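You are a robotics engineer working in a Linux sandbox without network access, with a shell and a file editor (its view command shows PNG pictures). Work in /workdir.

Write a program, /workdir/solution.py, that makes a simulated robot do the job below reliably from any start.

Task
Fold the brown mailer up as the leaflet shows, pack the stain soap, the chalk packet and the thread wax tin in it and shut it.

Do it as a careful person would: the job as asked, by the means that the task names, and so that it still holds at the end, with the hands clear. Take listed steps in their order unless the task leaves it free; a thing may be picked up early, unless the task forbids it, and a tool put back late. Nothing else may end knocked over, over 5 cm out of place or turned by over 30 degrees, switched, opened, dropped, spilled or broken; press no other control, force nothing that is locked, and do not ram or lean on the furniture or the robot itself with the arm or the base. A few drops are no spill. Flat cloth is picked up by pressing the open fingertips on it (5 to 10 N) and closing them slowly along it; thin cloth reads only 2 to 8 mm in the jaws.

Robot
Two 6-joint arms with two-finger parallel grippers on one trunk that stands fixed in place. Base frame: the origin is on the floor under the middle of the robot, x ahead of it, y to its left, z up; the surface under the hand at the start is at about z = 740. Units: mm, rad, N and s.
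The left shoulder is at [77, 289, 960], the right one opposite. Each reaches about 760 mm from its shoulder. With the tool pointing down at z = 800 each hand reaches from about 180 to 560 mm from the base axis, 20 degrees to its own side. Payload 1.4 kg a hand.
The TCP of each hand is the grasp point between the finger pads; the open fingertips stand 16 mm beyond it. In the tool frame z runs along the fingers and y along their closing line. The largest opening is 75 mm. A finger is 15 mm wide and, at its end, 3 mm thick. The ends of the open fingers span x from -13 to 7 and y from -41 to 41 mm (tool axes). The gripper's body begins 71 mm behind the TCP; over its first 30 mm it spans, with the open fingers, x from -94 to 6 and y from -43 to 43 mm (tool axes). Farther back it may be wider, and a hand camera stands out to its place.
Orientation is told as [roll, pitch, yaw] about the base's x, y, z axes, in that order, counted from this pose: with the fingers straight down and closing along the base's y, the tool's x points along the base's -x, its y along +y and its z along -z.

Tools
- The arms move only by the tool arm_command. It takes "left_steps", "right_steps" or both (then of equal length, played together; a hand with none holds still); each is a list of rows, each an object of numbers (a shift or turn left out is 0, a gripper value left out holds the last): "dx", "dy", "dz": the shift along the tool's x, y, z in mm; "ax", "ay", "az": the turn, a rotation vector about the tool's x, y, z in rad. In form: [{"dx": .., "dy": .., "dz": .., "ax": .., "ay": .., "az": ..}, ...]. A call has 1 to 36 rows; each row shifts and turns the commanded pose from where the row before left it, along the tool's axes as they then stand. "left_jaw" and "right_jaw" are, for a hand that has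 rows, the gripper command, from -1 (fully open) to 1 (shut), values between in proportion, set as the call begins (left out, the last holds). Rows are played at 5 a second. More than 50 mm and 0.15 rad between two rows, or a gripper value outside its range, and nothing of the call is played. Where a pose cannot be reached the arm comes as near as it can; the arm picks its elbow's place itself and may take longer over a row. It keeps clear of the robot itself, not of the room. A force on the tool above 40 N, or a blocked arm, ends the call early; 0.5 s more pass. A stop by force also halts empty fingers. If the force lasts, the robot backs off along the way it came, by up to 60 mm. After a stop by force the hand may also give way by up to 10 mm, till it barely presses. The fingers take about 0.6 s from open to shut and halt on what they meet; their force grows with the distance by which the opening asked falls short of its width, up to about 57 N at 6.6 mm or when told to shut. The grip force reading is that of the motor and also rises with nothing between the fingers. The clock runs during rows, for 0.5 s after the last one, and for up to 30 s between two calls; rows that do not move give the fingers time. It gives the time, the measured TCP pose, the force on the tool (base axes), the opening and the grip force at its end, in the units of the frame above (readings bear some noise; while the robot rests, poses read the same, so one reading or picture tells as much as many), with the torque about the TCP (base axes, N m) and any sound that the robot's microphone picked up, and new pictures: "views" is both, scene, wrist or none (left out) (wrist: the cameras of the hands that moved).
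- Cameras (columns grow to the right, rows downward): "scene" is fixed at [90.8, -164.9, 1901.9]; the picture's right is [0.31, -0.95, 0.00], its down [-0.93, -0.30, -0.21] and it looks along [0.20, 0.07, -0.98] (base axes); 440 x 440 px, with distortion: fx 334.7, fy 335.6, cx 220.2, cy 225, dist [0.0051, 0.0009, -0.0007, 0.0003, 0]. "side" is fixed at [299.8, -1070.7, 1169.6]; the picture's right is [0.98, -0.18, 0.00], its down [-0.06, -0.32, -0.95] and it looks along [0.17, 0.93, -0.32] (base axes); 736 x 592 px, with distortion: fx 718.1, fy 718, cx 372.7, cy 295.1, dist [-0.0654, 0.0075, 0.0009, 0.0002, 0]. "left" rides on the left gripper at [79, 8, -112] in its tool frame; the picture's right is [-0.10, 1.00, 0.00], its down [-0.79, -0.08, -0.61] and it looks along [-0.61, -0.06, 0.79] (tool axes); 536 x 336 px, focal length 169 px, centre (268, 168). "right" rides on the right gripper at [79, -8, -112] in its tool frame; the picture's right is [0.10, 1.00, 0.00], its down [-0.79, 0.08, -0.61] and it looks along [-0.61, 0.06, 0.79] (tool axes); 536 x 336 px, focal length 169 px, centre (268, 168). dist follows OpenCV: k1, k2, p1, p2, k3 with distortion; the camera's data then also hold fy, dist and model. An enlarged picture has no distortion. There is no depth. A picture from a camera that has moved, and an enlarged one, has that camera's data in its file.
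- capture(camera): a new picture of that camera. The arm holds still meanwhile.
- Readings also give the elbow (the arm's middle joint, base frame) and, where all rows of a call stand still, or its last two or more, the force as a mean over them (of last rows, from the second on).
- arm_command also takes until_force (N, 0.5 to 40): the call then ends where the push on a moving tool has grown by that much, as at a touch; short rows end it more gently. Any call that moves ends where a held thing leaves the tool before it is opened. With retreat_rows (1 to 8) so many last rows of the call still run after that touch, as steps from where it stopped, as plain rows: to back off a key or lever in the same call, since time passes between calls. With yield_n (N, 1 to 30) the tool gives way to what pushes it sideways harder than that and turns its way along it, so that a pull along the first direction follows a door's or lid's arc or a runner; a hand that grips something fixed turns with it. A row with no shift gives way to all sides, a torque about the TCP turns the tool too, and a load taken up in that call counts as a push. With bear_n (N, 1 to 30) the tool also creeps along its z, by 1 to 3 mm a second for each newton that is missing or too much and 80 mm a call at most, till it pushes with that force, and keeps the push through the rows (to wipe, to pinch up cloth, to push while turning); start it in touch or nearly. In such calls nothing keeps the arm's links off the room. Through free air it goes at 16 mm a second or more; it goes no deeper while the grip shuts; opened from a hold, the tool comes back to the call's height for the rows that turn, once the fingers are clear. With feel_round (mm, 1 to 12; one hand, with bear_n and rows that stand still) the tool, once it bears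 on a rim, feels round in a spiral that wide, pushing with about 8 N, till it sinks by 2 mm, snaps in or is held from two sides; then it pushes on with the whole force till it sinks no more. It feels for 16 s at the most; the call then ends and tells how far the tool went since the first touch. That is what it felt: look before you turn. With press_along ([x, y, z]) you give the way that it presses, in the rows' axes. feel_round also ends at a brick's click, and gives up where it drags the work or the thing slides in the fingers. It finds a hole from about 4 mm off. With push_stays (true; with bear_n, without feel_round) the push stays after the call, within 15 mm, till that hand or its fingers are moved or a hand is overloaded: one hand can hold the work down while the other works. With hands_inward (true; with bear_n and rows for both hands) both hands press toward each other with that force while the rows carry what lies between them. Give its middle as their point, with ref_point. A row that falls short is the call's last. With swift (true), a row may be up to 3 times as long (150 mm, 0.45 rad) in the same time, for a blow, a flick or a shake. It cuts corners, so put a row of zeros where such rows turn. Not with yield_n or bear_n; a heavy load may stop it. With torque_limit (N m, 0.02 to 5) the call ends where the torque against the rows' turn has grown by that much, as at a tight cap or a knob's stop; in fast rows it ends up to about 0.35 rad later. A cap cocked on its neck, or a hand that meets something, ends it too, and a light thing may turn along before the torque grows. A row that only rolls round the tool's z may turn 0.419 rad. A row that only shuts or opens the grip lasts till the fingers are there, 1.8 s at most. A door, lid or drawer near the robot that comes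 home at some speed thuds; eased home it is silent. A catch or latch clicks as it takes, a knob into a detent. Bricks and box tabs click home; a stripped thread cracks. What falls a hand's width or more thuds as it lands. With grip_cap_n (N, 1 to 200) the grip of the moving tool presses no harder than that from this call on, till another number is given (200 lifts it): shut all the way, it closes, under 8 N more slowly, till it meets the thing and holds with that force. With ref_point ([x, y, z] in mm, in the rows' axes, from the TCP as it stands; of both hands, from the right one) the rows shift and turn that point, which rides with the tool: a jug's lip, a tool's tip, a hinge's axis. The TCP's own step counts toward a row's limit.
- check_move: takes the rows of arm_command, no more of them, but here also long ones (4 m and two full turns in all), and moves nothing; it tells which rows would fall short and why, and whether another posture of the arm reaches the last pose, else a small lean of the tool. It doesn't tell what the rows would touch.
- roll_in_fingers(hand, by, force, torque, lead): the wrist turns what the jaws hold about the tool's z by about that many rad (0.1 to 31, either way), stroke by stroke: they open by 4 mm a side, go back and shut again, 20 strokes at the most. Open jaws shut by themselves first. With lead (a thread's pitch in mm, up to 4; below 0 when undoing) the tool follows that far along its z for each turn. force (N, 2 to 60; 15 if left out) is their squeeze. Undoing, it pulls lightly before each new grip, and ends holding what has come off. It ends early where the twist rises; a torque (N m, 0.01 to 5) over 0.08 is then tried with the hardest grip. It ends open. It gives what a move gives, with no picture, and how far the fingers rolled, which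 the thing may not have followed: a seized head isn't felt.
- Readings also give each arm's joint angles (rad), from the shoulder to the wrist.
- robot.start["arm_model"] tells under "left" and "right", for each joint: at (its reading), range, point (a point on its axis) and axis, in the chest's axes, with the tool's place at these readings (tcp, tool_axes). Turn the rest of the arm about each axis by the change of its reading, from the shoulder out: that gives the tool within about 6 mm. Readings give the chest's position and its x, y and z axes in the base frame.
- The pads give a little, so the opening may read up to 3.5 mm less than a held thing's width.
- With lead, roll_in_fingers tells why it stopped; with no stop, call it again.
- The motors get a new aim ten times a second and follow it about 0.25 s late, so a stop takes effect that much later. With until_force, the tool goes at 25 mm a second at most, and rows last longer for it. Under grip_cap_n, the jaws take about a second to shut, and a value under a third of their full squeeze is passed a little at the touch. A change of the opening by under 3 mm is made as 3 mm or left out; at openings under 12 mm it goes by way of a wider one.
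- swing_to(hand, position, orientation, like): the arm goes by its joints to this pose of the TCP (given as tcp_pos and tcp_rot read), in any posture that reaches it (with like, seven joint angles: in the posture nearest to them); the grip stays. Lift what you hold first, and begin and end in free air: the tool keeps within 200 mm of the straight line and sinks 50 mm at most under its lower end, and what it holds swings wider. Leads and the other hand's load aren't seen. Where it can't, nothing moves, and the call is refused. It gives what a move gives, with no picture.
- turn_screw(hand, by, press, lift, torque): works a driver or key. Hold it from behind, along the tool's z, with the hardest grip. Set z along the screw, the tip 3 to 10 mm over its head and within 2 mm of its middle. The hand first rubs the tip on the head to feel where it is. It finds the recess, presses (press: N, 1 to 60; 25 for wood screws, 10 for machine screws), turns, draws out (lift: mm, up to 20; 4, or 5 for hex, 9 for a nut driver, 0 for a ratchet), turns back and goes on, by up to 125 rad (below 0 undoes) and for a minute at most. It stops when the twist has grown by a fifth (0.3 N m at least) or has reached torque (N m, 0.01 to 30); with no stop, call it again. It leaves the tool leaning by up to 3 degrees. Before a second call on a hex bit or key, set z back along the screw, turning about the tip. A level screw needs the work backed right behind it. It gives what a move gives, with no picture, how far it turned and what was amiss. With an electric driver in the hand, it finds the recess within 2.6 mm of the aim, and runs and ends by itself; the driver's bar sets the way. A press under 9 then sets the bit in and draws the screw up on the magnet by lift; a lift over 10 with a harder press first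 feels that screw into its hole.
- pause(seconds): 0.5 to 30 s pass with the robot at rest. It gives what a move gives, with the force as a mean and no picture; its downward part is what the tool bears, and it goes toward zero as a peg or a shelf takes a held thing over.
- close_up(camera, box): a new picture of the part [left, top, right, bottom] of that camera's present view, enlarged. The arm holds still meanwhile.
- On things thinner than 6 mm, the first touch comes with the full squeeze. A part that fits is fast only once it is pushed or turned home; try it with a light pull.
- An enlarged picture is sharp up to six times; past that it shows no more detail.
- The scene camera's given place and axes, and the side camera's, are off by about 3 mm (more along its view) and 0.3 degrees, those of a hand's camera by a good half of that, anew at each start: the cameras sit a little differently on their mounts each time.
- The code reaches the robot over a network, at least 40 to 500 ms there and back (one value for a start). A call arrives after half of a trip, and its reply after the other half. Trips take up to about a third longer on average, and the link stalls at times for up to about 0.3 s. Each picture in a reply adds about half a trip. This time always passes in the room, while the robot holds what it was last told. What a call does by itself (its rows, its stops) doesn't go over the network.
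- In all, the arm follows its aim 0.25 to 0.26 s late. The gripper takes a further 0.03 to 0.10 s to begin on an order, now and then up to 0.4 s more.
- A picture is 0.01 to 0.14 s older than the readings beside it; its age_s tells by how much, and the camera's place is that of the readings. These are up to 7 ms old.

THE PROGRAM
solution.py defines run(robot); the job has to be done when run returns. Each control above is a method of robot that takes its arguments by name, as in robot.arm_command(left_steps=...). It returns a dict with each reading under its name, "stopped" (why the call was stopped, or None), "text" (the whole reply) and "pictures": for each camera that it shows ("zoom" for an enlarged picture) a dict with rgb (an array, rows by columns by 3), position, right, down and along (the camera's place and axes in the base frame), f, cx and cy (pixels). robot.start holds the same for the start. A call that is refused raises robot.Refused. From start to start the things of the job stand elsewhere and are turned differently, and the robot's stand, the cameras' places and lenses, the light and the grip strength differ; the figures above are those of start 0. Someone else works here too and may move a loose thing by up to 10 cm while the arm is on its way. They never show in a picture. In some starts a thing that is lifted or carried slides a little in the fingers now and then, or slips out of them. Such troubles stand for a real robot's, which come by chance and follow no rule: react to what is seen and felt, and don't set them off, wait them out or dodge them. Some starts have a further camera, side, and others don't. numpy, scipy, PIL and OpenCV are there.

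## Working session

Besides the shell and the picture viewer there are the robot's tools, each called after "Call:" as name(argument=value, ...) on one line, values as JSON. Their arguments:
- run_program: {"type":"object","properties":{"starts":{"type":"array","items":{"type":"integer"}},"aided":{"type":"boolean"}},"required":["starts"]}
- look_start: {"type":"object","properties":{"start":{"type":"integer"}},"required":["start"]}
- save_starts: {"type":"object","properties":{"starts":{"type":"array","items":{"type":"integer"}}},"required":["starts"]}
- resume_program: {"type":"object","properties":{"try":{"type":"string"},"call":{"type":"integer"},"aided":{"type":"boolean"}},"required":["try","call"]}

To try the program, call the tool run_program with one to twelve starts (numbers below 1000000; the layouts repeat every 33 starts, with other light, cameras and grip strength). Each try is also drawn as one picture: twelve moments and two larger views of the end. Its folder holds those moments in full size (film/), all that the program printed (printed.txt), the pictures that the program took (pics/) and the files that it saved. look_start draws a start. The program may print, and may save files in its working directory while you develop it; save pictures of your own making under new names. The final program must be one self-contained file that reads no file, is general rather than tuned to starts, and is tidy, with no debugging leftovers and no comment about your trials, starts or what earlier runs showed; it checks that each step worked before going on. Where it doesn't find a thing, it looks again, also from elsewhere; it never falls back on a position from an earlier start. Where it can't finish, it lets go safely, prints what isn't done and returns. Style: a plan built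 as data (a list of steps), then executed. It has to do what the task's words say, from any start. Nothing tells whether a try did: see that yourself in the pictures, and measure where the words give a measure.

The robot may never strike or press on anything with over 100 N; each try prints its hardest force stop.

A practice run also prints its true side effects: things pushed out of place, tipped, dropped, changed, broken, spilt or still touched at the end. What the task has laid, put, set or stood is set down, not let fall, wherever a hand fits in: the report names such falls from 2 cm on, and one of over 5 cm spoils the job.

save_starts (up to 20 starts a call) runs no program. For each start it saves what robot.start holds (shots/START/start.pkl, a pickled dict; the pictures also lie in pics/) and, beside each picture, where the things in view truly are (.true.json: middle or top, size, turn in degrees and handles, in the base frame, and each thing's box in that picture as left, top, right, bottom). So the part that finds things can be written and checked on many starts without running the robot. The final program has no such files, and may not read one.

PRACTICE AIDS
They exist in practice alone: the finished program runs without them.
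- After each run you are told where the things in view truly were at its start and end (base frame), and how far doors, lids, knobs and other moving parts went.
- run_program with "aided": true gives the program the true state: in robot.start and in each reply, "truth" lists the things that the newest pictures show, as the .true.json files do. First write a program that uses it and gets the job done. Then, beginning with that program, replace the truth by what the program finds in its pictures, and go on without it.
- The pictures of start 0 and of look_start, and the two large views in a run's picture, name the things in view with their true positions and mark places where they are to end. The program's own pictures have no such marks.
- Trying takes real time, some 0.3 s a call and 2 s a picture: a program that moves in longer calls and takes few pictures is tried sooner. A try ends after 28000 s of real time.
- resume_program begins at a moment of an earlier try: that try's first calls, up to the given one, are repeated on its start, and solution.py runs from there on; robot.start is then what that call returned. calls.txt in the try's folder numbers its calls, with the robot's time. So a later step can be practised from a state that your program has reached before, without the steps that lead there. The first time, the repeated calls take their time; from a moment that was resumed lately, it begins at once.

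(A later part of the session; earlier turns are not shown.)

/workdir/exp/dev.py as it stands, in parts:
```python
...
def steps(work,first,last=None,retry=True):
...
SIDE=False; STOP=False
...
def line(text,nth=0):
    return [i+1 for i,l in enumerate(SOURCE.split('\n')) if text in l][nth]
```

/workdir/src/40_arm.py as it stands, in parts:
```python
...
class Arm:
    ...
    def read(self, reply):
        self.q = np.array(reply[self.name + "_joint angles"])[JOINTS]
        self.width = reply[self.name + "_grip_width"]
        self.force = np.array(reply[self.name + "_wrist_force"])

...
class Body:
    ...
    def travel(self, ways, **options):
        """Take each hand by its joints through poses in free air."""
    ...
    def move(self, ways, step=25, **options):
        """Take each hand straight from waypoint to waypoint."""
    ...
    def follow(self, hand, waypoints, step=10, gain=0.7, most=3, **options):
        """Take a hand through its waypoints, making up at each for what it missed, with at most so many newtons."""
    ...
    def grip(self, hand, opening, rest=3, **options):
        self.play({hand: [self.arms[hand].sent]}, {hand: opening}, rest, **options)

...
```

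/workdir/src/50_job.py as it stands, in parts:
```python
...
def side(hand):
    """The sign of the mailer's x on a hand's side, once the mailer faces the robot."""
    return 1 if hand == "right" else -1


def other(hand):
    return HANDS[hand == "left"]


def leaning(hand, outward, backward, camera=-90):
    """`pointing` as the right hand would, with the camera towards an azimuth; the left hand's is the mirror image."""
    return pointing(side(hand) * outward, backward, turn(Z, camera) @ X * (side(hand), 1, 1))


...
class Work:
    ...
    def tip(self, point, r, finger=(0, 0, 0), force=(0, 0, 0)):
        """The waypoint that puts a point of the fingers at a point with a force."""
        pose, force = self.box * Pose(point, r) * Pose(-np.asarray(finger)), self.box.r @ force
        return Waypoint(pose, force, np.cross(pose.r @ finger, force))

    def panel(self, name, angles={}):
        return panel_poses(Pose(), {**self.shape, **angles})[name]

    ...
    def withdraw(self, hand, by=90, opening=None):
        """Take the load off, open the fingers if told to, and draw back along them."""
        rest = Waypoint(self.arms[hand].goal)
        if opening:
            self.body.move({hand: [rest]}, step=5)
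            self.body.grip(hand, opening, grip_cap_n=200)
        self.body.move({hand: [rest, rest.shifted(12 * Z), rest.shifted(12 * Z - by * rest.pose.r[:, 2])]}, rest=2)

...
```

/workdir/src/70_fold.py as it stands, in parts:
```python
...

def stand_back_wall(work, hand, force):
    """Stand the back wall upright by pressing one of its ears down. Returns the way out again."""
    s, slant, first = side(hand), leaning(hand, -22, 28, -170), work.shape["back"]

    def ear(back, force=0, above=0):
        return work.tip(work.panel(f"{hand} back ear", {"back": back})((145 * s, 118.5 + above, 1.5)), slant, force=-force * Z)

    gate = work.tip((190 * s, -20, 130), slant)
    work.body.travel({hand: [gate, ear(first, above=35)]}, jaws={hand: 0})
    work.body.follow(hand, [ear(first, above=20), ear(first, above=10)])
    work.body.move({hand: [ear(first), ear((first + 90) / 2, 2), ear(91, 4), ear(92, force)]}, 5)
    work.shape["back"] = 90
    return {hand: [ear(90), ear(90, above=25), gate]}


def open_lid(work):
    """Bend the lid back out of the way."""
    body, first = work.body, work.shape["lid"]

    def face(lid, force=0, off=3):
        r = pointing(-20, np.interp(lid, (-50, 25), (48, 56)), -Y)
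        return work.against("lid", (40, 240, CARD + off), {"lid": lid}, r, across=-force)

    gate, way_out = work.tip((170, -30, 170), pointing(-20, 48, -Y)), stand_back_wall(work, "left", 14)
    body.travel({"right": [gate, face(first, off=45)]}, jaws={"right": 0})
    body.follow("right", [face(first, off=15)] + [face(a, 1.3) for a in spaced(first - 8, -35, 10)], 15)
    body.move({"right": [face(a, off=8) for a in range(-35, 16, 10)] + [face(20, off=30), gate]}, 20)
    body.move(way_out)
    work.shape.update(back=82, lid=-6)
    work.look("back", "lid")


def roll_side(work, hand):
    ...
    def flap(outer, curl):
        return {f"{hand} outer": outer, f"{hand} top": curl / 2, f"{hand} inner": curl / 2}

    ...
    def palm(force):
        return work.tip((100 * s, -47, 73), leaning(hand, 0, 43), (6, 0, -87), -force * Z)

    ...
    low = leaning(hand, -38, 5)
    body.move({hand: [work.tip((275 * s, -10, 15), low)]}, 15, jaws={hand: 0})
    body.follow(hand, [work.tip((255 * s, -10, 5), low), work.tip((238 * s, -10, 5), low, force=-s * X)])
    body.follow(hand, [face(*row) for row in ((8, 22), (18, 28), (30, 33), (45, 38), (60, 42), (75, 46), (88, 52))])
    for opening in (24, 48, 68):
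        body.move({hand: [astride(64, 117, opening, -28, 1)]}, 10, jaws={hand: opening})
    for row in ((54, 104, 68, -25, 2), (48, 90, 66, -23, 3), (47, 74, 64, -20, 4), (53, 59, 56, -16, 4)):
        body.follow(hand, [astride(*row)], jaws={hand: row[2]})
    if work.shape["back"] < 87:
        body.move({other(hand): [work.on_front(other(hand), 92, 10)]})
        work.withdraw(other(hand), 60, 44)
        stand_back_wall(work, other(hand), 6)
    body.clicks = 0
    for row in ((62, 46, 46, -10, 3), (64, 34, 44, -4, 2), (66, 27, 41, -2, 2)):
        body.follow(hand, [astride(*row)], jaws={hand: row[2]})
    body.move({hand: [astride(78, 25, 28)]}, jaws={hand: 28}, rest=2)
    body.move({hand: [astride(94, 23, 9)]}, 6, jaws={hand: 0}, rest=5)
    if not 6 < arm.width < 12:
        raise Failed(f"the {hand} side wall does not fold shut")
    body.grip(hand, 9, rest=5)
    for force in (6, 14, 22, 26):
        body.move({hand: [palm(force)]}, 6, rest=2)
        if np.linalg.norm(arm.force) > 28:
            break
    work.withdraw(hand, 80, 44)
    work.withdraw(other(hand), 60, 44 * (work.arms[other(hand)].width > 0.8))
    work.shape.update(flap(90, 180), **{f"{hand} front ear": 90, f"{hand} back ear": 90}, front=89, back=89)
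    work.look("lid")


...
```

```bash
cd /workdir; cat src/30_vision.py src/35_find.py
```

```text
# ---------------------------------------------------------------- pictures

class View:
    """A picture with its camera."""

    def __init__(self, picture, pose=None):
        self.rgb = picture["rgb"]
        self.focal = vec(picture["f"], picture.get("fy", picture["f"]))
        self.centre = vec(picture["cx"], picture["cy"]) - 0.5
        self.dist = picture.get("dist")
        u, _, v = np.linalg.svd(np.array([picture[k] for k in ("right", "down", "along")], float).T)
        self.pose = pose or Pose(picture["position"], u @ v)
        self.smooth = cv2.GaussianBlur(self.rgb.astype(np.float32), (0, 0), 0.7)

    def project(self, points, pose=None):
        d = (pose or self.pose).inverse()(points)
        xy = d[..., :2] / np.maximum(d[..., 2:], 1)
        if self.dist is not None:
            k1, k2, p1, p2, k3 = self.dist
            x, y = xy[..., 0], xy[..., 1]
            r2 = np.minimum(x * x + y * y, 2)
            k = 1 + k1 * r2 + k2 * r2 ** 2 + k3 * r2 ** 3
            xy = np.stack([x * k + 2 * p1 * x * y + p2 * (r2 + 2 * x * x),
                           y * k + p1 * (r2 + 2 * y * y) + 2 * p2 * x * y], -1)
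        return xy * self.focal + self.centre

    def inside(self, uv, margin=4):
        h, w = self.rgb.shape[:2]
        return ((uv > margin) & (uv < vec(w, h) - 1 - margin)).all(-1)

    def sample(self, uv, image=None):
        uv = uv.astype(np.float32)
        return cv2.remap(self.smooth if image is None else image, uv[..., 0], uv[..., 1], cv2.INTER_LINEAR)


def chroma(rgb):
    """Log ratios of red and of blue to green."""
    logs = np.log(rgb + 4.0)
    return logs[..., 0] - logs[..., 1], logs[..., 2] - logs[..., 1]


def is_card(rgb):
    red, blue = chroma(rgb)
    return (red > -0.03) & (red < 0.36) & (blue < -0.12) & (blue > -0.6) & (rgb[..., 1] > 28)


def is_cloth(rgb):
    red, blue = chroma(rgb)
    return (red < -0.25) & (blue < -0.1) & (red < blue)


class TableMap:
    """A picture laid out on a level plane; rows run along x and columns along y."""

    def __init__(self, view, height, cell, low=(60, -760), high=(1000, 760)):
        self.cell, self.low = cell, vec(*low)
        xs, ys = np.meshgrid(*(np.arange(a, b, cell) for a, b in zip(low, high)), indexing="ij")
        self.points = np.stack([xs, ys, np.full_like(xs, height)], -1).astype(float)
        uv = view.project(self.points)
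        self.rgb, self.seen = view.sample(uv), view.inside(uv, 1)

    def cells(self, points):
        """(column, row) of points."""
        return ((np.asarray(points)[..., :2] - self.low) / self.cell)[..., ::-1]


def search_blank(view):
    """The rough pose of the flat blank, and the share of it that is seen as card."""
    plan = TableMap(view, TABLE + CARD, 5.0)
    card = is_card(plan.rgb) & plan.seen
    evidence = np.pad(card - 1.0 * (is_cloth(plan.rgb) & plan.seen), 75).astype(np.float32)
    best = (-np.inf, None, 0)
    for yaw in range(0, 360, 4):
        shape = np.zeros((151, 151), np.uint8)
        for panel in PANELS.values():
            corners = np.array(panel[3]) @ turn(Z, yaw)[:2, :2].T / plan.cell + 75
            cv2.fillPoly(shape, [np.round(corners[:, ::-1] * 16).astype(np.int32)], 1, shift=4)
        template = 2.0 * shape - cv2.dilate(shape, np.ones((9, 9), np.uint8))
        _, score, _, (col, row) = cv2.minMaxLoc(cv2.matchTemplate(evidence, template.astype(np.float32), cv2.TM_CCORR))
        if score > best[0]:
            share = (evidence[row:row + 151, col:col + 151][shape > 0] > 0).mean()
            best = (score, on_table(*plan.points[row, col, :2], yaw), share)
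    return best[1:]


def image_normals(view, points, normals, tangents):
    uv = view.project(points)
    t = view.project(points + tangents) - uv
    n = np.stack([-t[:, 1], t[:, 0]], 1) / (np.linalg.norm(t, axis=1)[:, None] + 1e-9)
    return uv, n * np.sign(((view.project(points + normals) - uv) * n).sum(1))[:, None]


def peak_offsets(strength, steps):
    """Place and height of each row's peak."""
    i = np.clip(strength.argmax(1), 1, strength.shape[1] - 2)
    a, b, c = (strength[np.arange(len(i)), i + k] for k in (-1, 0, 1))
    return steps[i] + (steps[1] - steps[0]) * np.clip(0.5 * (a - c) / np.minimum(a - 2 * b + c, -1e-3), -1, 1), b


def fit_to_blank(view, blank, reach, spread=(15, 0.1)):
    """Move the view's camera till the flat blank's rim lies on its picture.

    Returns the number of rim points that agree and the information matrix of the camera's pose.
    """
    points, normals = blank(BLANK_RIM[0]), BLANK_RIM[1] @ blank.r.T
    start, scale = view.pose, np.repeat(spread, 3)
    for span in [r for r in (25, 18, 12, 8, 5, 3, 2, 2) if r <= reach]:
        uv, n = image_normals(view, points, normals, np.cross(normals, Z))
        steps = np.arange(-span - 3, span + 3.01, 0.5)
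        profile = view.sample(uv[:, None] + steps[None, :, None] * n[:, None])
        border = is_card(profile[:, :-12]) & is_cloth(profile[:, 12:])
        offset, height = peak_offsets((profile[:, 5:-7, 0] - profile[:, 7:-5, 0]) * border, steps[6:-6])
        ok = (height > 5) & view.inside(uv) & (view.pose.inverse()(points)[:, 2] > 20)
        found = (uv + offset[:, None] * n)[ok]

        def misses(twist):
            pose = view.pose.nudged(twist)
            return np.r_[((view.project(points[ok], pose) - found) * n[ok]).sum(1), start.twist_to(pose) / scale]

        fit = least_squares(misses, np.zeros(6), loss="cauchy", f_scale=max(0.4, span / 5),
                            x_scale=np.repeat((300, 1), 3))
        view.pose = view.pose.nudged(fit.x)
    return int((np.abs(fit.fun[:-6]) < 0.6).sum()), fit.jac.T @ fit.jac


RIMS = {name: rim_samples(panel[3], 5) for name, panel in PANELS.items()}


def corners(name, pose, height):
    return pose([(x, y, height) for x, y in PANELS[name][3]])


def silhouette(view, poses):
    mask = np.zeros(view.rgb.shape[:2], np.uint8)
    for name, pose in poses.items():
        for height in (0, CARD / 2, CARD):
            uv = np.clip(view.project(corners(name, pose, height)), -4000, 4000)
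            cv2.fillPoly(mask, [np.round(uv * 16).astype(np.int32)], 1, shift=4)
    return mask


def outline_points(view, poses):
    """The points of the panels' rims that bound the mailer's picture: panel -> (points, picture normals)."""
    mask, found = silhouette(view, poses), {}
    for name, (points, normals) in RIMS.items():
        pose = poses[name]
        uv, n = image_normals(view, pose(points), normals @ pose.r.T, np.cross(normals, Z) @ pose.r.T)
        upper = view.project(pose(points + CARD * Z))
        top = ((upper - uv) * n).sum(1) > 0
        uv = np.where(top[:, None], upper, uv)
        free = view.inside(uv) & ~view.sample(uv[:, None] + vec(2.5, 5)[:, None] * n[:, None], mask).any(1)
        if free.any():
            found[name] = ((points + top[:, None] * CARD * Z)[free], n[free])
    return found


def border_offsets(view, uv, n, span):
    """How far along the normals card meets cloth, and where it does so at all."""
    steps = np.arange(-span - 3, span + 3.01, 0.5)
    profile = view.sample(uv[:, None] + steps[None, :, None] * n[:, None])
    border = is_card(profile[:, :-12]) & is_cloth(profile[:, 12:])
    offset, height = peak_offsets((profile[:, 5:-7, 0] - profile[:, 7:-5, 0]) * border, steps[6:-6])
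    return offset, (height > 5) & view.inside(uv)


def fit_mailer(view, box, angles, loose=(), reach=18):
    """Move the mailer, and turn its loose creases, till its outline lies on the picture."""
    def state(x):
        return on_table(*x[:3]), {**angles, **dict(zip(loose, x[3:]))}

    x = first = np.r_[box.p[:2], box.yaw, [angles.get(name, 0) for name in loose]]
    for span in [r for r in (40, 28, 18, 12, 8, 5, 3, 2) if r <= reach]:
        rim = outline_points(view, panel_poses(*state(x)))
        n = np.concatenate([normals for _, normals in rim.values()])

        def places(x):
            poses = panel_poses(*state(x))
            return view.project(np.concatenate([poses[name](points) for name, (points, _) in rim.items()]))

        uv = places(x)
        offset, ok = border_offsets(view, uv, n, span)
        found = uv + offset[:, None] * n
        fit = least_squares(lambda x: np.r_[((places(x) - found) * n).sum(1)[ok], (x - first) / 20], x,
                            loss="cauchy", f_scale=max(0.5, span / 5), max_nfev=8)
        x = fit.x
    return (*state(x), (np.abs(fit.fun[:ok.sum()]) < 1).sum() / len(ok))


def item_from_outline(item, hull, eye, floor):
    """The pose of a thing whose picture, laid on the plane of its top, has this outline; and the error in size."""
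    yaw = cv2.minAreaRect(hull.astype(np.float32))[2]
    spread = (eye[2] - floor) / (eye[2] - floor - item.height)
    fits = []
    for yaw in (yaw, yaw + 90):
        middle, error = np.zeros(2), 0
        for axis, size in zip(turn(Z, yaw)[:2, :2].T, (item.length, item.width)):
            low, high, foot = (hull @ axis).min(), (hull @ axis).max(), eye[:2] @ axis
            if foot < low:
                place, low = high - size / 2, foot + (low - foot) * spread
            elif foot > high:
                place, high = low + size / 2, foot + (high - foot) * spread
            else:
                place = (low + high) / 2
            middle, error = middle + place * axis, error + (high - low - size) ** 2
        fits.append((Pose((*middle, floor), turn(Z, yaw)), np.sqrt(error)))
    return min(fits, key=lambda fit: fit[1])


def find_item(view, item, low, high, floor=TABLE, tolerance=12):
    """The pose of a thing that lies flat between two corners, or None."""
    plan = TableMap(view, floor + item.height, 1.0, low, high)
    red, blue = chroma(plan.rgb)
    mask = (red > item.red[0]) & (red < item.red[1]) & (blue > item.blue[0]) & (blue < item.blue[1]) & plan.seen
    mask = cv2.morphologyEx(mask.astype(np.uint8), cv2.MORPH_OPEN, np.ones((5, 5), np.uint8))
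    mask = cv2.morphologyEx(mask, cv2.MORPH_CLOSE, np.ones((11, 11), np.uint8))
    white = (np.abs(red) < 0.1) & (np.abs(blue) < 0.12) & (plan.rgb[..., 1] > 140)
    found = [(None, tolerance)]
    for contour in cv2.findContours(mask, cv2.RETR_EXTERNAL, cv2.CHAIN_APPROX_SIMPLE)[0]:
        hull = cv2.convexHull(contour)
        ring = np.zeros_like(mask)
        if cv2.contourArea(hull) > 900 and white[cv2.polylines(ring, [hull], True, 1, 14) > mask].mean() < 0.35:
            found.append(item_from_outline(item, hull[:, 0, ::-1] + plan.low, view.pose.p, floor))
    return min(found, key=lambda fit: fit[1])[0]


class Table:
    """The cloth's extent, and how far each place is from the robot's column and from what stands at the back."""

    def __init__(self, view, blank):
        self.plan = plan = TableMap(view, TABLE, 5.0, (-100, -800), (1100, 800))
        cloth = is_cloth(plan.rgb) & plan.seen
        xs, ys = plan.points[cloth.sum(1) > 25, 0, 0], plan.points[0, cloth.sum(0) > 25, 1]
        if not (len(xs) and len(ys)):
            raise Failed("the table is not in the picture")
        self.low, self.high = vec(xs[0], ys[0]), vec(xs[-1], ys[-1])
        card = cv2.dilate(view.sample(view.project(plan.points), silhouette(view, panel_poses(blank, {}))), np.ones((7, 7))) > 0
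        behind = (plan.points[..., 0] > self.low[0] + 330) & (self.inset(plan.points) > 10)
        taken = cv2.morphologyEx((plan.seen & behind & ~cloth & ~card).astype(np.uint8), cv2.MORPH_OPEN, np.ones((4, 4)))
        _, labels, stats, _ = cv2.connectedComponentsWithStats(taken)
        taken = (taken > 0) & (stats[labels, cv2.CC_STAT_AREA] * plan.cell ** 2 > 6000)
        taken |= np.linalg.norm(plan.points[..., :2], axis=-1) < 100
        self.distances = cv2.distanceTransform((~taken).astype(np.uint8), cv2.DIST_L2, 5) * plan.cell

    def inset(self, points):
        """How far points lie inside the table's edges."""
        return np.minimum(points[..., :2] - self.low, self.high - points[..., :2]).min(-1)

    def room(self, points):
        cells = np.clip(np.round(self.plan.cells(points)), 0, np.array(self.distances.shape[::-1]) - 1).astype(int)
        return self.distances[cells[..., 1], cells[..., 0]]
```

```bash
cd /workdir; cat src/60_items.py src/80_plan.py src/90_run.py; cat exp/dev.py exp/all.py exp/t2.py exp/fed.py build.py lg.sh last.sh
```

```text
# ---- handling the things

GRASP_HEIGHT = 7


def spot_item(work, item):
    """Where a thing lies; if that is not known, look for it with all cameras, and with the hands moved about."""
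    for sight, camera in product((WATCH, ASIDE, (330, 330, 980, 0, 15, 0)), CAMERAS):
        if work.places.get(item):
            return work.places[item]
        work.park(sight)
        work.places[item] = find_item(work.body.view(camera), item, work.table.low, work.table.high, tolerance=16)
    raise Failed(f"the {item.name} is not to be seen")


def glance(work, hand, item, near):
    """Look for a thing near a pose through a hand's camera."""
    work.places[item] = find_item(work.body.view(hand), item, near.p[:2] - 160, near.p[:2] + 160, tolerance=16)
    return work.places[item]


def neighbours(work, item):
    return [(i, pose) for i, pose in work.places.items() if pose and i != item]


def hand_for(pose):
    return "left" if pose.p[1] > 0 else "right"


def hover(grasp):
    return Waypoint(grasp.shifted(45 * Z - 55 * grasp.r[:, 2]))


def plan_grasp(work, item, pose, packing):
    """The grasp across a thing's width: at its packing lean, or at any lean and a little askew. None if there is none."""
    if packing and pose.p[0] < 270:
        return None
    hand = hand_for(pose)
    arm, outward = work.arms[hand], azimuth(from_shoulder(hand, pose.p))
    if item.length == item.width:
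        choices = [(abs(off) / 3, outward + off, 0) for off in (0, 30, -30, 60, -60)]
    else:
        quarters = (0, 90, 180, 270) if item.length < 60 else (0, 180)
        choices = [(abs(wrap(pose.yaw + quarter - outward)) / 10 + abs(skew), pose.yaw + quarter + skew, skew)
                   for quarter, skew in product(quarters, (0,) if packing else (0, 10, -10, 18, -18))]
    leans = [item.lean] if packing else [item.lean, -15, 0, 10, 20, 30, 41]
    for _, yaw, _, lean in sorted((cost + abs(lean - item.lean) / 8, yaw, skew, lean)
                                  for (cost, yaw, skew), lean in product(choices, leans)):
        grasp = Pose(pose.p + GRASP_HEIGHT * Z, facing(yaw, lean, yaw))
        fingers = grasp([(x, y, 0) for x in (-12, 6) for y in (-44, 44)])
        if all(gap_to(i, p, fingers).min() > 3 for i, p in neighbours(work, item)) \
                and min(arm.slack(grasp), arm.slack(hover(grasp).pose)) > 8:
            return grasp
    return None


def pick(work, item, packing):
    """Take a thing after a last look through the hand's camera.

    Returns the hand and its pose in the thing's frame, or None if the thing does not lie as it was thought to.
    """
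    hand, planned = hand_for(work.places[item]), plan_grasp(work, item, work.places[item], packing)
    work.park(hands=[other(hand)])
    work.body.travel({hand: [hover(planned)]}, jaws={hand: 75}, rest=1)
    pose = glance(work, hand, item, planned)
    grasp = pose and plan_grasp(work, item, pose, packing)
    if not grasp or np.linalg.norm(planned.twist_to(grasp) / np.repeat((25, 0.6), 3)) > 1:
        return None
    work.body.follow(hand, [Waypoint(grasp.shifted(up * Z - back * grasp.r[:, 2]))
                            for up, back in ((35, 20), (28, 5), (18, 0), (8, 0), (0, 0))])
    work.body.grip(hand, 0, rest=6, grip_cap_n=25)
    check_held(work, hand, item)
    return hand, Pose(GRASP_HEIGHT * Z, turn(Z, 90 - azimuth(grasp.r[:, 1])) @ grasp.r)


def check_held(work, hand, item):
    if not item.width - 6 < work.arms[hand].width < item.width + 20:
        work.places[item] = None
        raise Failed(f"the {item.name} is not between the fingers")


def carry(work, hand, item, waypoints, step=25):
    for waypoint in waypoints:
        work.body.move({hand: [waypoint]}, step)
        check_held(work, hand, item)


def drag(work, item, swept):
    """Draw a thing that is too far off for a grasp towards the shoulder, with the fingertips on its top."""
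    pose = work.places[item]
    hand = hand_for(pose)
    out = vec(*unit(from_shoulder(hand, pose.p)), 0)
    start = pose.p + item.height * Z - 8 * out
    way = pose.p - np.outer(range(0, 121, 20), out)
    for neighbour in [i for i, p in neighbours(work, item) if gap_to(i, p, way).min() < 55]:
        set_aside(work, neighbour, np.r_[swept, way + 25 * np.cross(out, Z), way - 25 * np.cross(out, Z)])
    lean = np.clip((np.linalg.norm(from_shoulder(hand, start)) - 400) / 5, 20, 58)
    r = turn(np.cross(out, Z), lean) @ facing(azimuth(out) - 90 * side(hand))
    work.body.travel({hand: [Waypoint(Pose(start + 30 * Z - 60 * r[:, 2], r))]}, jaws={hand: 0})
    work.body.follow(hand, [Waypoint(Pose(start + h * Z - b * r[:, 2], r)) for h, b in ((20, 20), (12, 5), (6, 0))])
    work.body.move({hand: [Waypoint(Pose(start, r), -5 * Z), Waypoint(Pose(start - 120 * out, r), -5 * Z - 3 * out)]}, 8)
    work.withdraw(hand, 60)
    work.places[item] = None


def swept_points(work):
    """Points of the table that the mailer will pass over or stand on."""
    first, second = raising_place(work.table), working_place(work.table)
    poses = plan_slide(work.table, work.box, first)[::2] + slide_path(first, second, second.yaw - first.yaw)[::2]
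    fingers = [first([(40, -160, 0), (-10, 350, 0)]), second([(-300, -10, 0), (300, -10, 0)])]
    return np.concatenate(fingers + [pose(np.r_[BLANK_RIM[0][::5], PRESS_SPOTS[::4]]) for pose in poses + [first, second]])


def waiting_place(work, item, hand, grip, swept):
    """A free place for a thing, where the hand that holds it can put it down and later take it for packing."""
    spots = np.array([(x, -side(hand) * y, TABLE) for x, y in product(range(290, 620, 15), range(290, 560, 15))])
    gaps = [np.linalg.norm(spots[:, None] - swept, axis=-1).min(1) - 75, work.table.room(spots) - 130,
            work.table.inset(spots) - 50, spots[:, 0] - work.table.low[0] - 85]
    gaps += [np.linalg.norm(spots - pose.p, axis=1) - 105 for _, pose in neighbours(work, item)]
    merit = np.minimum(np.min(gaps, 0), 15) - np.abs(np.linalg.norm(from_shoulder(hand, spots), axis=1) - 350) / 30 \
        - np.linalg.norm(spots - work.places[item].p, axis=1) / 60
    for spot, askew in product(spots[np.argsort(-merit)[:60]], (0, 35, 60)):
        pose = on_table(*spot[:2], azimuth(from_shoulder(hand, spot)) + askew * side(hand))
        if work.arms[hand].slack(pose * grip) > 10 and plan_grasp(work, item, pose.shifted(-15 * X), True):
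            return pose
    raise Failed(f"there is no free place for the {item.name}")


def set_aside(work, item, swept):
    """See to it that a thing lies clear of the swept points, where it can be taken for packing."""
    gap = 35
    for _ in range(7):
        pose = spot_item(work, item)
        if gap_to(item, pose, swept).min() > gap and plan_grasp(work, item, pose, True):
            return
        if plan_grasp(work, item, pose, False) is None:
            drag(work, item, swept)
        elif taken := pick(work, item, False):
            hand, grip = taken
            place = waiting_place(work, item, hand, grip, swept)
            down, held = Waypoint(place * grip), work.arms[hand].goal
            carry(work, hand, item, [Waypoint(held.shifted(24 * Z - 8 * held.r[:, 2])), down.shifted(28 * Z)])
            carry(work, hand, item, [down.shifted(6 * Z), Waypoint(down.pose, -3 * Z)], 6)
            work.withdraw(hand, 70, 75)
            glance(work, hand, item, place)
            gap = 10
    raise Failed(f"the {item.name} does not get to a free place")


def clear_table(work):
    places = {item: spot_item(work, item) for item in ITEMS}
    swept = swept_points(work)
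    for item in sorted(ITEMS, key=lambda i: np.linalg.norm(from_shoulder(hand_for(places[i]), places[i].p))):
        set_aside(work, item, swept)
    work.look()


def pack(work, item):
    """Set a thing on the mailer's floor; next to a side wall it goes down on its inner edge first."""
    for _ in range(4):
        set_aside(work, item, work.box(cuboid((-100, -60, 0), (100, 60, 0))))
        if taken := pick(work, item, True):
            break
    else:
        raise Failed(f"the {item.name} is not where a hand can take it")
    hand, grip = taken
    s, held = side(hand), work.arms[hand].goal
    flat = Pose((*item.spot, CARD), turn(Z, 90))
    down = Waypoint(work.box * hinge(flat.p + np.sign(item.roll) * item.width / 2 * X, Y, item.roll) * flat * grip)
    beside = Waypoint(work.box * Pose((215 * s, -45, 95), flat.r) * grip)
    above = Waypoint(work.box * Pose((item.spot[0], min(item.spot[1], -15), 95), flat.r) * grip)
    carry(work, hand, item, [Waypoint(held.shifted(24 * Z)), beside, above, down.shifted(80 * Z)])
    work.body.follow(hand, [down.shifted(h * Z) for h in (65, 50, 36, 26, 14, 5)])
    check_held(work, hand, item)
    work.body.move({hand: [Waypoint(down.pose, -3 * Z)]}, 3, rest=1)
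    work.body.move({hand: [down]})
    work.body.grip(hand, work.arms[hand].width + 11, grip_cap_n=200)
    work.body.move({hand: [down.shifted(25 * Z), down.shifted(90 * Z), above, beside]}, 15)
    work.places[item] = None
    work.look("lid")


# ---------------------------------------------------------------- the plan

PLAN = [
    ("find the blank", survey),
    *[(f"calibrate the {hand} arm", calibrate, hand, SIGHTS) for hand in HANDS],
    ("clear the table round the blank", clear_table),
    ("slide the blank within reach", slide_blank),
    *[(f"refine the {hand} arm's calibration", calibrate, hand, CLOSE_SIGHTS) for hand in HANDS],
    ("fold the front wall up", fold_front),
    ("raise the back wall", raise_back),
    ("fold the back wall up", fold_back),
    ("turn the mailer to face the robot", place_mailer),
    *[(f"fold the {hand} ears in", fold_ears, hand) for hand in ("right", "left")],
    ("bend the lid out of the way", open_lid),
    *[(f"roll the {hand} side wall in", roll_side, hand) for hand in ("right", "left")],
    *[(f"pack the {item.name}", pack, item) for item in ITEMS],
    *[(f"fold the {hand} wing", fold_wing, hand) for hand in ("right", "left")],
    ("fold the tuck and shut the lid", shut_lid, "right"),
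]


def attempt(work, name, step, *arguments):
    """Carry out one step, beginning it anew after a trouble. Returns whether it was done."""
    for again in range(3):
        try:
            if again and work.table:
                work.look()
            step(work, *arguments)
            return True
        except (Failed, work.body.robot.Refused) as trouble:
            print(f"Trouble at '{name}': {trouble}.")
            work.let_go()
    return False


def run(robot):
    work = Work(robot)
    for index, entry in enumerate(PLAN):
        if not attempt(work, *entry):
            print("Not done:", "; ".join(name for name, *_ in PLAN[index:]))
            return
    print("The mailer is folded, packed and shut.")

# ---- development harness
import pickle, base64, zlib, traceback, time as _time
np.set_printoptions(precision=1, suppress=True, linewidth=220)
_SNAP=[0]; TAG=['']
def log(*a):
    open('log.txt','a').write(' '.join(f'{x:.1f}' if isinstance(x,(float,np.floating)) else str(x) for x in a)+'\n')
class Counted:
    def __init__(s,robot,n=0): s._r=robot; s.n=n; s.start=robot.start; s.Refused=robot.Refused; s.last=robot.start; s.pic=robot.start; s.T={}
    def __getattr__(s,name):
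        f=getattr(s._r,name)
        def g(**kw):
            r=f(**kw); s.n+=1; s.last=r
            if 'time' in r: s.lastmove=r
            if r.get('pictures'): s.pic=r; s.T.update(things(r))
            extra=[f'{k}: {v}' for k,v in r.items() if not any(w in k for w in ('stops so far','tcp','force','torque','grip_','joint','elbow','chest','time','text','stopped','truth','pictures','taken'))]
            if r.get('stopped'): extra.append(r['stopped'])
            if extra and name!='check_move': log('   note',s.n,extra)
            return r
        return g
SHORT=lambda n:n.replace("brown mailer ","").replace('left ','L').replace('right ','R').replace(' wall','').replace('wall ','').replace('lid wing','wing').replace('front ear','fe').replace('back ear','be').replace(' flap','')
ORDER='front back Lfe Rfe Lbe Rbe Louter Ltop Linner Router Rtop Rinner lid Lwing Rwing tuck'.split()
LONG={SHORT(n):n for n in PANELS}
def angles_of(T):
    A={SHORT(n):t['now'] for n,t in T.items() if 'now' in t}
    m=T.get('brown mailer')
    if m:
        P={SHORT(n):t for n,t in T.items()}; frame=on_table(*m['centre'][:2],m['yaw'])
        for wall,k in (('back',1),('front',-1)):
            for e,sx in (('L',-1),('R',1)):
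                n=e+wall[0]+'e'
                if wall not in A and n in P:
                    c=frame.inverse()(P[n]['centre']); G=np.arange(0,170,2.)
                    A[wall]=G[np.argmin([np.linalg.norm((panel_poses(Pose(),{wall:g,LONG[n]:A[n]})[LONG[n]]((sx*128.7,k*96.6,1.5))-c)[1:]) for g in G])]
    return A
def snap(tag,rgb):
    cv2.imwrite(f's{_SNAP[0]:03d}_{tag.replace(" ","_")}.jpg',rgb[:,:,::-1]); _SNAP[0]+=1
def report(work,tag,T):
    A=angles_of(T); m=T.get('brown mailer'); out=''
    if m:
        out='box %.0f %.0f %.0f tilt %d'%(*m['centre'][:2],m['yaw'],m['tilt'])
        if work.box: out+=' err %.1f %.1f %.1f'%(*(work.box.p[:2]-m['centre'][:2]),wrap(work.box.yaw-m['yaw']))
    items=[]
    for it in ITEMS:
        if it.name in T and work.box and np.abs(work.box.inverse()(T[it.name]['centre'])[:2]).max()<130:
            t=T[it.name]; fr=on_table(*m['centre'][:2],m['yaw']) if m else work.box
            items.append('%s(%.0f %.0f %.0f y%.0f t%d)'%(it.name.split()[-1],*fr.inverse()(t['centre']),wrap(t['yaw']-fr.yaw),t['tilt']))
    log(f'[{work.body.robot.n}] {tag}:',' '.join(f'{k}={A[k]:.0f}'+(f'({work.shape[LONG[k]]:.0f})' if abs(A[k]-work.shape[LONG[k]])>3.5 else '') for k in ORDER if k in A and (abs(A[k])>1.5 or work.shape[LONG[k]])),'|',out,*items)
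    return A
def things(r): return {t['name']:t for t in r.get('truth',[])}
def side_picture(work,tag,point=None,size=460):
    b=work.body
    if 'side' not in work.sidecam: return {}
    v=View(work.sidecam['side']);m=work.box((0,20,70)) if point is None else point;u=v.project(m);k=size/2*v.focal[0]/v.pose.inverse()(m)[2]
    H,W=v.rgb.shape[:2];k=min(k,H/1.6-1);u=np.clip(u,[k,k*.8],[W-k,H-k*.8])
    r=b.robot.close_up(camera='side',box=[int(u[0]-k),int(u[1]-k*.8),int(u[0]+k),int(u[1]+k*.8)])
    snap(tag,r['pictures']['zoom']['rgb']); return things(r)
def truth(work,tag='',side=True,scene=True):
    T={}
    if scene or 'side' not in work.sidecam: v=work.body.view('scene',work.box(cuboid((-230,-120,0),(230,200,0)))); T=things(work.body.robot.pic); snap(tag,v.rgb)
    if side: T.update(side_picture(work,tag))
    return report(work,tag,T)
def keep(work,tag,views,T,before=None):
    pickle.dump(dict(tag=tag,views=[dict(png=cv2.imencode('.png',v.rgb)[1],focal=v.focal,centre=v.centre,dist=v.dist,p=v.pose.p,r=v.pose.r) for v in views],before=before,box=work.box and (work.box.p,work.box.yaw),shape=dict(work.shape),truth=T,angles={LONG[k]:v for k,v in angles_of(T).items()}),open(f'look_{work.body.robot.n:04d}.pkl','wb'))
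def where(work,*hands,tag=''):
    for h in hands:
        a=work.arms[h];p=a.pose()
        log('   ',tag,h[0],'tip',work.box.inverse()(p.p),'miss',work.box.r.T@(p.p-a.goal.p),'read',-work.box.r.T@a.force,'felt',work.box.r.T@a.felt(),'w',a.width)
_look=Work.look
def strip(views,h=330): return np.hstack([cv2.resize(v.rgb,(v.rgb.shape[1]*h//v.rgb.shape[0],h),interpolation=cv2.INTER_AREA) for v in views])
def look(self,*loose,**k):
    r=self.body.robot; r.T={}; before=(self.box.p,self.box.yaw,dict(self.shape),loose); self.views=[]
    try: return _look(self,*loose,**k)
    finally:
        if self.views:
            T=r.T; snap(TAG[0],strip(self.views))
            if SIDE and self.shape['front']: T.update(side_picture(self,TAG[0]))
            keep(self,TAG[0],self.views,T,before); A=report(self,TAG[0],T)
            if FEED: self.shape.update({LONG[k]:v for k,v in A.items() if LONG[k] in loose})
Work.look=look
FEED=False
_find=find_item
def find_item(view,item,*a,**k):
    p=_find(view,item,*a,**k); r=WORK[0].body.robot; t=things(r.pic).get(item.name); cam=list(r.pic['pictures'])[0]
    log(f'    [{r.n}] {cam} {item.name}:',None if p is None else '%.0f %.0f %.0f'%(*p.p[:2],p.yaw),'' if not t else 'true %.0f %.0f %.0f y%.0f t%d'%(*t['centre'],t['yaw'],t['tilt']))
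    if cam in HANDS: keep(WORK[0],'wrist '+item.name,[view],things(r.pic))
    return p
WORK=[None]
def enc(o):
    if isinstance(o,Item): return ('@item',o.name)
    if isinstance(o,Counted): return None
    if isinstance(o,list) and o and isinstance(o[0],View): return []
    if isinstance(o,TableMap): return ('@obj','TableMap',dict(cell=o.cell,low=o.low))
    if isinstance(o,(Work,Body,Arm,Pose,View,Table)): return ('@obj',type(o).__name__,enc(o.__dict__))
    if isinstance(o,dict): return {enc(k):enc(v) for k,v in o.items()}
    if isinstance(o,(list,tuple)): return type(o)(enc(v) for v in o)
    if isinstance(o,np.ndarray) and o.ndim==3 and o.size>1e5: return ('@zeros',o.shape,str(o.dtype))
    if isinstance(o,np.ndarray) and o.size>5e4: return ('@half',np.minimum(o,255).astype(np.uint8))
    return o
def dec(o):
    if isinstance(o,tuple) and o and isinstance(o[0],str) and o[0][:1]=='@':
        if o[0]=='@obj': c=globals()[o[1]];x=c.__new__(c);x.__dict__.update(dec(o[2]));return x
        if o[0]=='@zeros': return np.zeros(o[1],o[2])
        if o[0]=='@half': return o[1].astype(float)
        if o[0]=='@item': return next(i for i in ITEMS if i.name==o[1])
    if isinstance(o,dict): return {dec(k):dec(v) for k,v in o.items()}
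    if isinstance(o,(list,tuple)): return type(o)(dec(v) for v in o)
    return o
def checkpoint(work,name,nxt):
    pickle.dump((work.body.robot.n,nxt,enc(work)),open(f'ck_{name}.pkl','wb'))
def short_name(entry): return entry[1].__name__+''.join('_'+(a.name.split()[-1] if isinstance(a,Item) else a[0] if isinstance(a,str) else str(len(a))) for a in entry[2:])
def steps(work,first,last=None,retry=True):
    names=[short_name(e) for e in PLAN]
    a=names.index(first) if first else 0; b=names.index(last)+1 if last else len(PLAN)
    for i in range(a,b):
        TAG[0]=names[i]; checkpoint(work,names[i],names[i])
        if retry:
            if not attempt(work,*PLAN[i]): log('GAVE UP at',names[i]); return False
        else: PLAN[i][1](work,*PLAN[i][2:])
    checkpoint(work,names[b] if b<len(PLAN) else 'end',names[b] if b<len(PLAN) else None)
    log('END calls',work.body.robot.n); return True
_let_go=Work.let_go
def let_go(self):
    log(f'[{self.body.robot.n}] TROUBLE in',TAG[0],':',traceback.format_exc().strip().split('\n')[-1],'@',[f'{f.name}:{f.lineno}' for f in traceback.extract_tb(sys.exc_info()[2])][1:])
    if self.box: where(self,*HANDS); truth(self,'trouble')
    if STOP: raise SystemExit
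    _let_go(self)
Work.let_go=let_go
import sys
SIDE=False; STOP=False
def run(robot):
    nxt=None
    if STATE:
        n,nxt,e=pickle.loads(zlib.decompress(base64.b64decode(STATE))); work=dec(e); work.body.robot=Counted(robot,n); work.arms=work.body.arms
        work.body.__dict__.setdefault('clicks',0)
    else:
        work=Work(Counted(robot)); work.sidecam={k:v for k,v in robot.start['pictures'].items() if k=='side'}
    WORK[0]=work
    try: experiment(work,nxt)
    except SystemExit: pass
    except Exception:
        log(traceback.format_exc())
        if work.box: where(work,*HANDS); truth(work,'crash')
TRACE=None
_play=Body.play
def play(self,commands,*a,**k):
    _play(self,commands,*a,**k)
    w=WORK[0]; f=sys._getframe(1)
    while f.f_code.co_name in ('play','drive','move','follow','travel','grip'): f=f.f_back
    if TRACE and w.box and sys._getframe(1).f_code.co_name!='play':
        mode=TRACE(f.f_code.co_name,f.f_lineno,self.robot.n)
        if mode: where(w,*commands,tag=f'{self.robot.n} {f.f_code.co_name}:{f.f_lineno}')
        if mode and mode>1: truth(w,f'{f.f_code.co_name}{f.f_lineno}',side=mode>2,scene=mode!=3)
        if mode==5:
            for h in commands: snap('wrist',self.view(h).rgb)
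Body.play=play
def line(text,nth=0):
    return [i+1 for i,l in enumerate(SOURCE.split('\n')) if text in l][nth]
def experiment(work,nxt):
    steps(work,nxt)
FEED=True; STOP=True; SIDE=False
def experiment(work,nxt):
    body, hand, first = work.body, "left", work.shape["back"]
    def T(tag): where(work,hand,tag=tag); truth(work,tag,side=True)
    def face(back, across=0, inward=0, off=2, height=38):
        r = pointing(*along(back, [(45, 38, -62), (145, 20, -15)]), -X)
        return work.against("lid", (20, 130 + height, -off), {"back": back, "lid": 22}, r, across=across, inward=inward)
    work.hold("right", (215, 0), pointing(0, 32, -Y))
    body.travel({hand: [work.tip((-120, 320, 190), pointing(20, -20, -X)), work.tip((0, 260, 125), pointing(33, -45, -X))]}, jaws={hand: 0})
    body.move({hand: [face(first - 10, off=30, height=50), face(first - 8, off=10)]}, 30)
    for peak,wait in ((135,0),(135,15),(135,30),(135,60)):
        body.move({hand: [face(first - 8, off=10)]+[face(a, np.interp(a - first, (0, 40), (0.5, 2.7)), 1) for a in spaced(first, peak, 10)]}, 10)
        truth(work,'peak',side=False)
        for w in [30]*(wait//30)+[wait%30]*(wait%30>0): body.robot.pause(seconds=w)
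        body.move({hand: [face(a) for a in range(peak-7, 64, -10)] + [face(65, off=30, height=40), work.tip((-20, 220, 140), pointing(33, -35, -X))]}, 20)
        first=truth(work,f'out {peak} {wait}',side=False)['back']
FEED=True; STOP=True; SIDE=True
def experiment(work,nxt):
    steps(work,nxt)
#!/usr/bin/env python3
"""build.py EXPERIMENT [CHECKPOINT.pkl]: assemble a development solution.py; build.py final: the program itself"""
import sys,glob,base64,zlib,pickle
src=''.join(open(f).read() for f in sorted(glob.glob('src/[1-9]*.py')))
state=None
if len(sys.argv)>2:
    raw=open(sys.argv[2],'rb').read(); state=base64.b64encode(zlib.compress(raw)).decode()
    print('try',sys.argv[2].split('/')[-2],'call',pickle.loads(raw)[0])
out=src if sys.argv[1]=='final' else src+open('exp/dev.py').read()+f'\nSTATE={state!r}\nSOURCE={src!r}\n'+open(f'exp/{sys.argv[1]}.py').read()
compile(out,'solution.py','exec'); open('solution.py','w').write(out)
#!/bin/bash
# lg.sh [run]: the newest log, shortened
cd /workdir; R=${1:-$(ls -dt runs/*/ | head -1)}; echo $R; sed -e 's/\([0-9]\)([0-9-]*)/\1/g' -e 's/| box/|/' -e 's/tilt 0 //' -e 's/ felt.*w / w /' -e 's/the commanded pose is now the measured one//' $R/log.txt | cut -c1-${W:-190} | tail -${N:-100}
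#!/bin/bash
# last.sh [cols] [height] [glob]: newest run's log and a montage of its snapshots
cd /workdir; R=${R:-$(ls -dt runs/*/ | head -1)}; echo $R; cut -c1-260 $R/log.txt | tail -${N:-70}
F=$(ls $R/${3:-s*}.jpg 2>/dev/null); [ -n "$F" ] && python3 mont.py v/a.png ${1:-4} ${2:-330} $F
true
```

```bash
cd /workdir; python3 - <<'EOF'
import re
p='src/70_fold.py'; s=open(p).read()
a=s.index('def stand_back_wall'); b=s.index('def open_lid')
s=s[:a]+'''def stand_back_wall(work, hand, forces):
    """Stand the back wall upright by pressing one of its ears down, till something clicks. Returns the way out again."""
    body, s, slant, first = work.body, side(hand), leaning(hand, -22, 28, -170), work.shape["back"]

    def ear(back, force=0, above=0):
        return work.tip(work.panel(f"{hand} back ear", {"back": back})((145 * s, 118.5 + above, 1.5)), slant, force=-force * Z)

    gate, clicks = work.tip((190 * s, -20, 130), slant), body.clicks
    body.travel({hand: [gate, ear(first, above=35)]}, jaws={hand: 0})
    body.follow(hand, [ear(first, above=20), ear(first, above=10)])
    for force in forces:
        body.move({hand: [ear(np.interp(force, (0, 5), (first, 92)), force)]}, 3, rest=1)
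        if body.clicks > clicks:
            break
    return {hand: [ear(90), ear(90, above=25), gate]}


'''+s[b:]
s=s.replace('stand_back_wall(work, "left", 14)','stand_back_wall(work, "left", (0, 14))\n    work.shape["back"] = 90')
a=s.index('    if work.shape["back"] < 87:'); b=s.index('    for row in ((62, 46, 46')
s=s[:a]+'    body.clicks = 0\n'+s[b:]
a=s.index('    for force in (6, 14, 22, 26):'); b=s.index('    work.shape.update(flap(90, 180)')
s=s[:a]+'''    body.move({hand: [palm(6), palm(20)]}, 6, rest=2)
    work.withdraw(other(hand), 60, 44)
    if not body.clicks:
        body.move(stand_back_wall(work, other(hand), (0, 1, 2, 3, 4, 5, 7, 9, 12)))
    for force in (23, 26):
        if np.linalg.norm(arm.force) < 28:
            body.move({hand: [palm(force)]}, 6, rest=2)
    work.withdraw(hand, 80, 44)
'''+s[b:]
open(p,'w').write(s)
EOF
cat > exp/t1.py <<'EOF'
FEED=True; STOP=True; SIDE=False
def TRACE(f,l,n):
    if f=='stand_back_wall' and l==line('(first, 92)), force)'): return 2
    if f=='roll_side' and l>=line('body.grip(hand, 9, rest=5)'): return 2
def experiment(work,nxt):
    steps(work,nxt,'roll_side_l')
EOF
python3 build.py t1 runs/059_start14/ck_roll_side_r.pkl
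```

```text
try 059_start14 call 281
```

Call:
resume_program(try="059_start14", call=281, aided=true)

```text
start 14: the program ran to its end; ended at 829 s after 102 calls; force stops 0; side effects: none; picture: runs/072_start14/film.png
truly, at the start (base frame, mm): brown mailer middle [464.0, -52.0, 741.0], turned 4.0 degrees; stain soap middle [251.0, 278.0, 749.0], turned -108.0 degrees; brown mailer inside top [464.0, -48.0, 743.0], turned 4.0 degrees; chalk packet middle [346.0, 364.0, 748.0], turned -63.0 degrees; thread wax tin middle [315.0, -324.0, 748.0], turned 17.0 degrees; brown mailer left lid wing middle [334.0, 131.0, 741.0], turned to 0.0 degrees (shut 90.0, open 0.0); brown mailer left front ear middle [343.0, -154.0, 741.0], turned to -0.0 degrees (shut 90.0, open 0.0); brown mailer left back ear middle [331.0, 35.0, 741.0], turned to 0.0 degrees (shut 90.0, open 0.0); brown mailer left wall top middle [288.0, -63.0, 741.0], turned to 0.0 degrees (shut 90.0, open 0.0); brown mailer left outer wall middle [326.0, -60.0, 741.0], turned to 0.0 degrees (shut 90.0, open 0.0); brown mailer left inner wall middle [251.0, -65.0, 741.0], turned to 0.0 degrees (shut 90.0, open 0.0); brown mailer lid middle [452.0, 138.0, 741.0], turned to -0.0 degrees (shut 90.0, open 0.0); brown mailer tuck flap middle [446.0, 229.0, 741.0], turned to -0.0 degrees (shut 90.0, open 0.0); brown mailer back wall middle [458.0, 44.0, 741.0], turned to -0.0 degrees (shut 90.0, open 0.0); brown mailer front wall middle [470.0, -147.0, 741.0], turned to 0.0 degrees (shut 90.0, open 0.0); brown mailer right lid wing middle [570.0, 146.0, 741.0], turned to 0.0 degrees (shut 90.0, open 0.0)
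truly, at the end (base frame, mm): brown mailer middle [383.0, -3.0, 741.0], turned -92.0 degrees; stain soap middle [410.0, 466.0, 749.0], turned -154.0 degrees; brown mailer inside top [387.0, -3.0, 743.0], turned -92.0 degrees; chalk packet middle [346.0, 364.0, 748.0], turned -63.0 degrees; thread wax tin middle [315.0, -324.0, 748.0], turned 17.0 degrees; brown mailer right lid wing middle [452.0, -123.0, 870.0], turned to 0.0 degrees (shut 90.0, open 0.0); brown mailer left lid wing middle [461.0, 112.0, 870.0], turned to 0.0 degrees (shut 90.0, open 0.0); brown mailer right wall top middle [380.0, -103.0, 811.0], turned to 89.5 degrees (shut 90.0, open 0.0); brown mailer left wall top middle [387.0, 97.0, 811.0], turned to 86.3 degrees (shut 90.0, open 0.0); brown mailer right front ear middle [345.0, -102.0, 775.0], turned to 89.5 degrees (shut 90.0, open 0.0); brown mailer left front ear middle [353.0, 98.0, 775.0], turned to 89.5 degrees (shut 90.0, open 0.0); brown mailer tuck flap middle [473.0, -6.0, 959.0], turned to -0.8 degrees (shut 90.0, open 0.0); brown mailer right outer wall middle [380.0, -106.0, 776.0], turned to 89.6 degrees (shut 90.0, open 0.0); brown mailer right inner wall middle [380.0, -99.0, 777.0], turned to 89.9 degrees (shut 90.0, open 0.0); brown mailer left outer wall middle [387.0, 101.0, 776.0], turned to 89.6 degrees (shut 90.0, open 0.0); brown mailer left inner wall middle [387.0, 93.0, 777.0], turned to 93.1 degrees (shut 90.0, open 0.0)
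truly, parts that move: brown mailer left lid wing turns from 90 (shut) to 0 (open) degrees: 0 at the start, 0 to 0.1 on the way, 0 at the end; brown mailer left front ear turns from 90 (shut) to 0 (open) degrees: -0 at the start, -0 to 90 on the way, 89.5 at the end; brown mailer left back ear turns from 90 (shut) to 0 (open) degrees: 0 at the start, 0 to 90 on the way, 89.5 at the end; brown mailer left wall top turns from 90 (shut) to 0 (open) degrees: 0 at the start, 0 to 98.5 on the way, 86.3 at the end; brown mailer left outer wall turns from 90 (shut) to 0 (open) degrees: 0 at the start, -0.5 to 90.3 on the way, 89.6 at the end; brown mailer left inner wall turns from 90 (shut) to 0 (open) degrees: 0 at the start, -0.5 to 110 on the way, 93.1 at the end; brown mailer lid turns from 90 (shut) to 0 (open) degrees: -0 at the start, -9.9 to -0 on the way, -9.3 at the end; brown mailer tuck flap turns from 90 (shut) to 0 (open) degrees: -0 at the start, -0.9 to -0 on the way, -0.8 at the end
```

```bash
cd /workdir; ./lg.sh
```

```text
runs/072_start14/
    317 roll_side:1458 r tip [98.  19.8 29.1] miss [-0.5  4.8  6.1] read [-1.2  0.8 -6.1] w 9.0
[318] roll_side1458: front=86 back=81 Lfe=81 Rfe=90 Lbe=79 Rbe=90 Router=90 Rtop=51 Rinner=122 | 390 2 -90 err -5.4 -1.5 -0.2
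   note 319 ['stopped in row 1 (right hand): the held thing left the tool; ']
    320 roll_side:1459 r tip [99.3 19.5 19.4] miss [-0.7  2.7  5.9] read [  0.8   5.  -30.7] w 9.4
[321] roll_side1459: front=86 back=82 Lfe=81 Rfe=90 Lbe=79 Rbe=90 Router=90 Rtop=62 Rinner=117 | 390 2 -90 err -5.4 -1.5 -0.2
   note 324 ['heard: click, click']
    325 roll_side:1465 r tip [100.   19.7  16.5] miss [-0.   2.9  3. ] read [  0.9   2.9 -29.9] w 9.5
[326] roll_side1465: front=88 back=88 Lfe=81 Rfe=90 Lbe=79 Rbe=90 Router=90 Rtop=91 Rinner=90 | 390 2 -89 tilt 1 err -5.4 -1.5 -1.2
[333] roll_side_r: front=88 back=86 Lfe=81 Rfe=90 Rbe=90 Router=90 Rtop=90 Rinner=90 tuck=-1 | 388 -13 -89 err -2.7 -0.1 0.3
    369 roll_side:1458 l tip [-99.2  17.1  26.9] miss [-0.7  2.1  3.9] read [-0.4 -0.3 -2.6] w 10.1
[370] roll_side1458: front=87 back=90 Lfe=90 Rfe=90 Lbe=90 Rbe=90 Louter=90 Ltop=69 Linner=110 Router=90 Rtop=90 Rinner=90 | 389 -13 -90 err -3.7 -0.1 1.3
   note 371 ['heard: click, click', 'stopped in row 9 (left hand): the held thing left the tool; ']
    372 roll_side:1459 l tip [-100.9   17.2   16.4] miss [-0.9  0.5  2.9] read [  1.5   2.6 -27.4] w 8.6
[373] roll_side1459: front=87 back=90 Lfe=90 Rfe=90 Lbe=90 Rbe=90 Louter=90 Ltop=86 Linner=95 Router=90 Rtop=90 Rinner=90 | 389 -13 -90 err -3.7 -0.1 1.3
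[383] roll_side_l: front=90 Lfe=90 Rfe=90 Louter=90 Ltop=86 Linner=93 Router=90 Rtop=90 Rinner=90 tuck=-1 | 383 -3 -92 err -2.5 -0.4 -0.0
END calls 383
```

```bash
cd /workdir; python3 - <<'EOF'
p='src/70_fold.py'; s=open(p).read()
s=s.replace('''    for force in (23, 26):
        if np.linalg.norm(arm.force) < 28:''','''    for force in (23, 26, 29):
        if np.linalg.norm(arm.force) < 31:''')
open(p,'w').write(s)
EOF
cat > exp/t1.py <<'EOF'
FEED=True; STOP=False; SIDE=True
def experiment(work,nxt):
    steps(work,nxt)
EOF
ls runs/072_start14/ck*; python3 build.py t1 runs/072_start14/ck_pack_soap.pkl
```

```text
runs/072_start14/ck_pack_soap.pkl
runs/072_start14/ck_roll_side_l.pkl
runs/072_start14/ck_roll_side_r.pkl
try 072_start14 call 383
```

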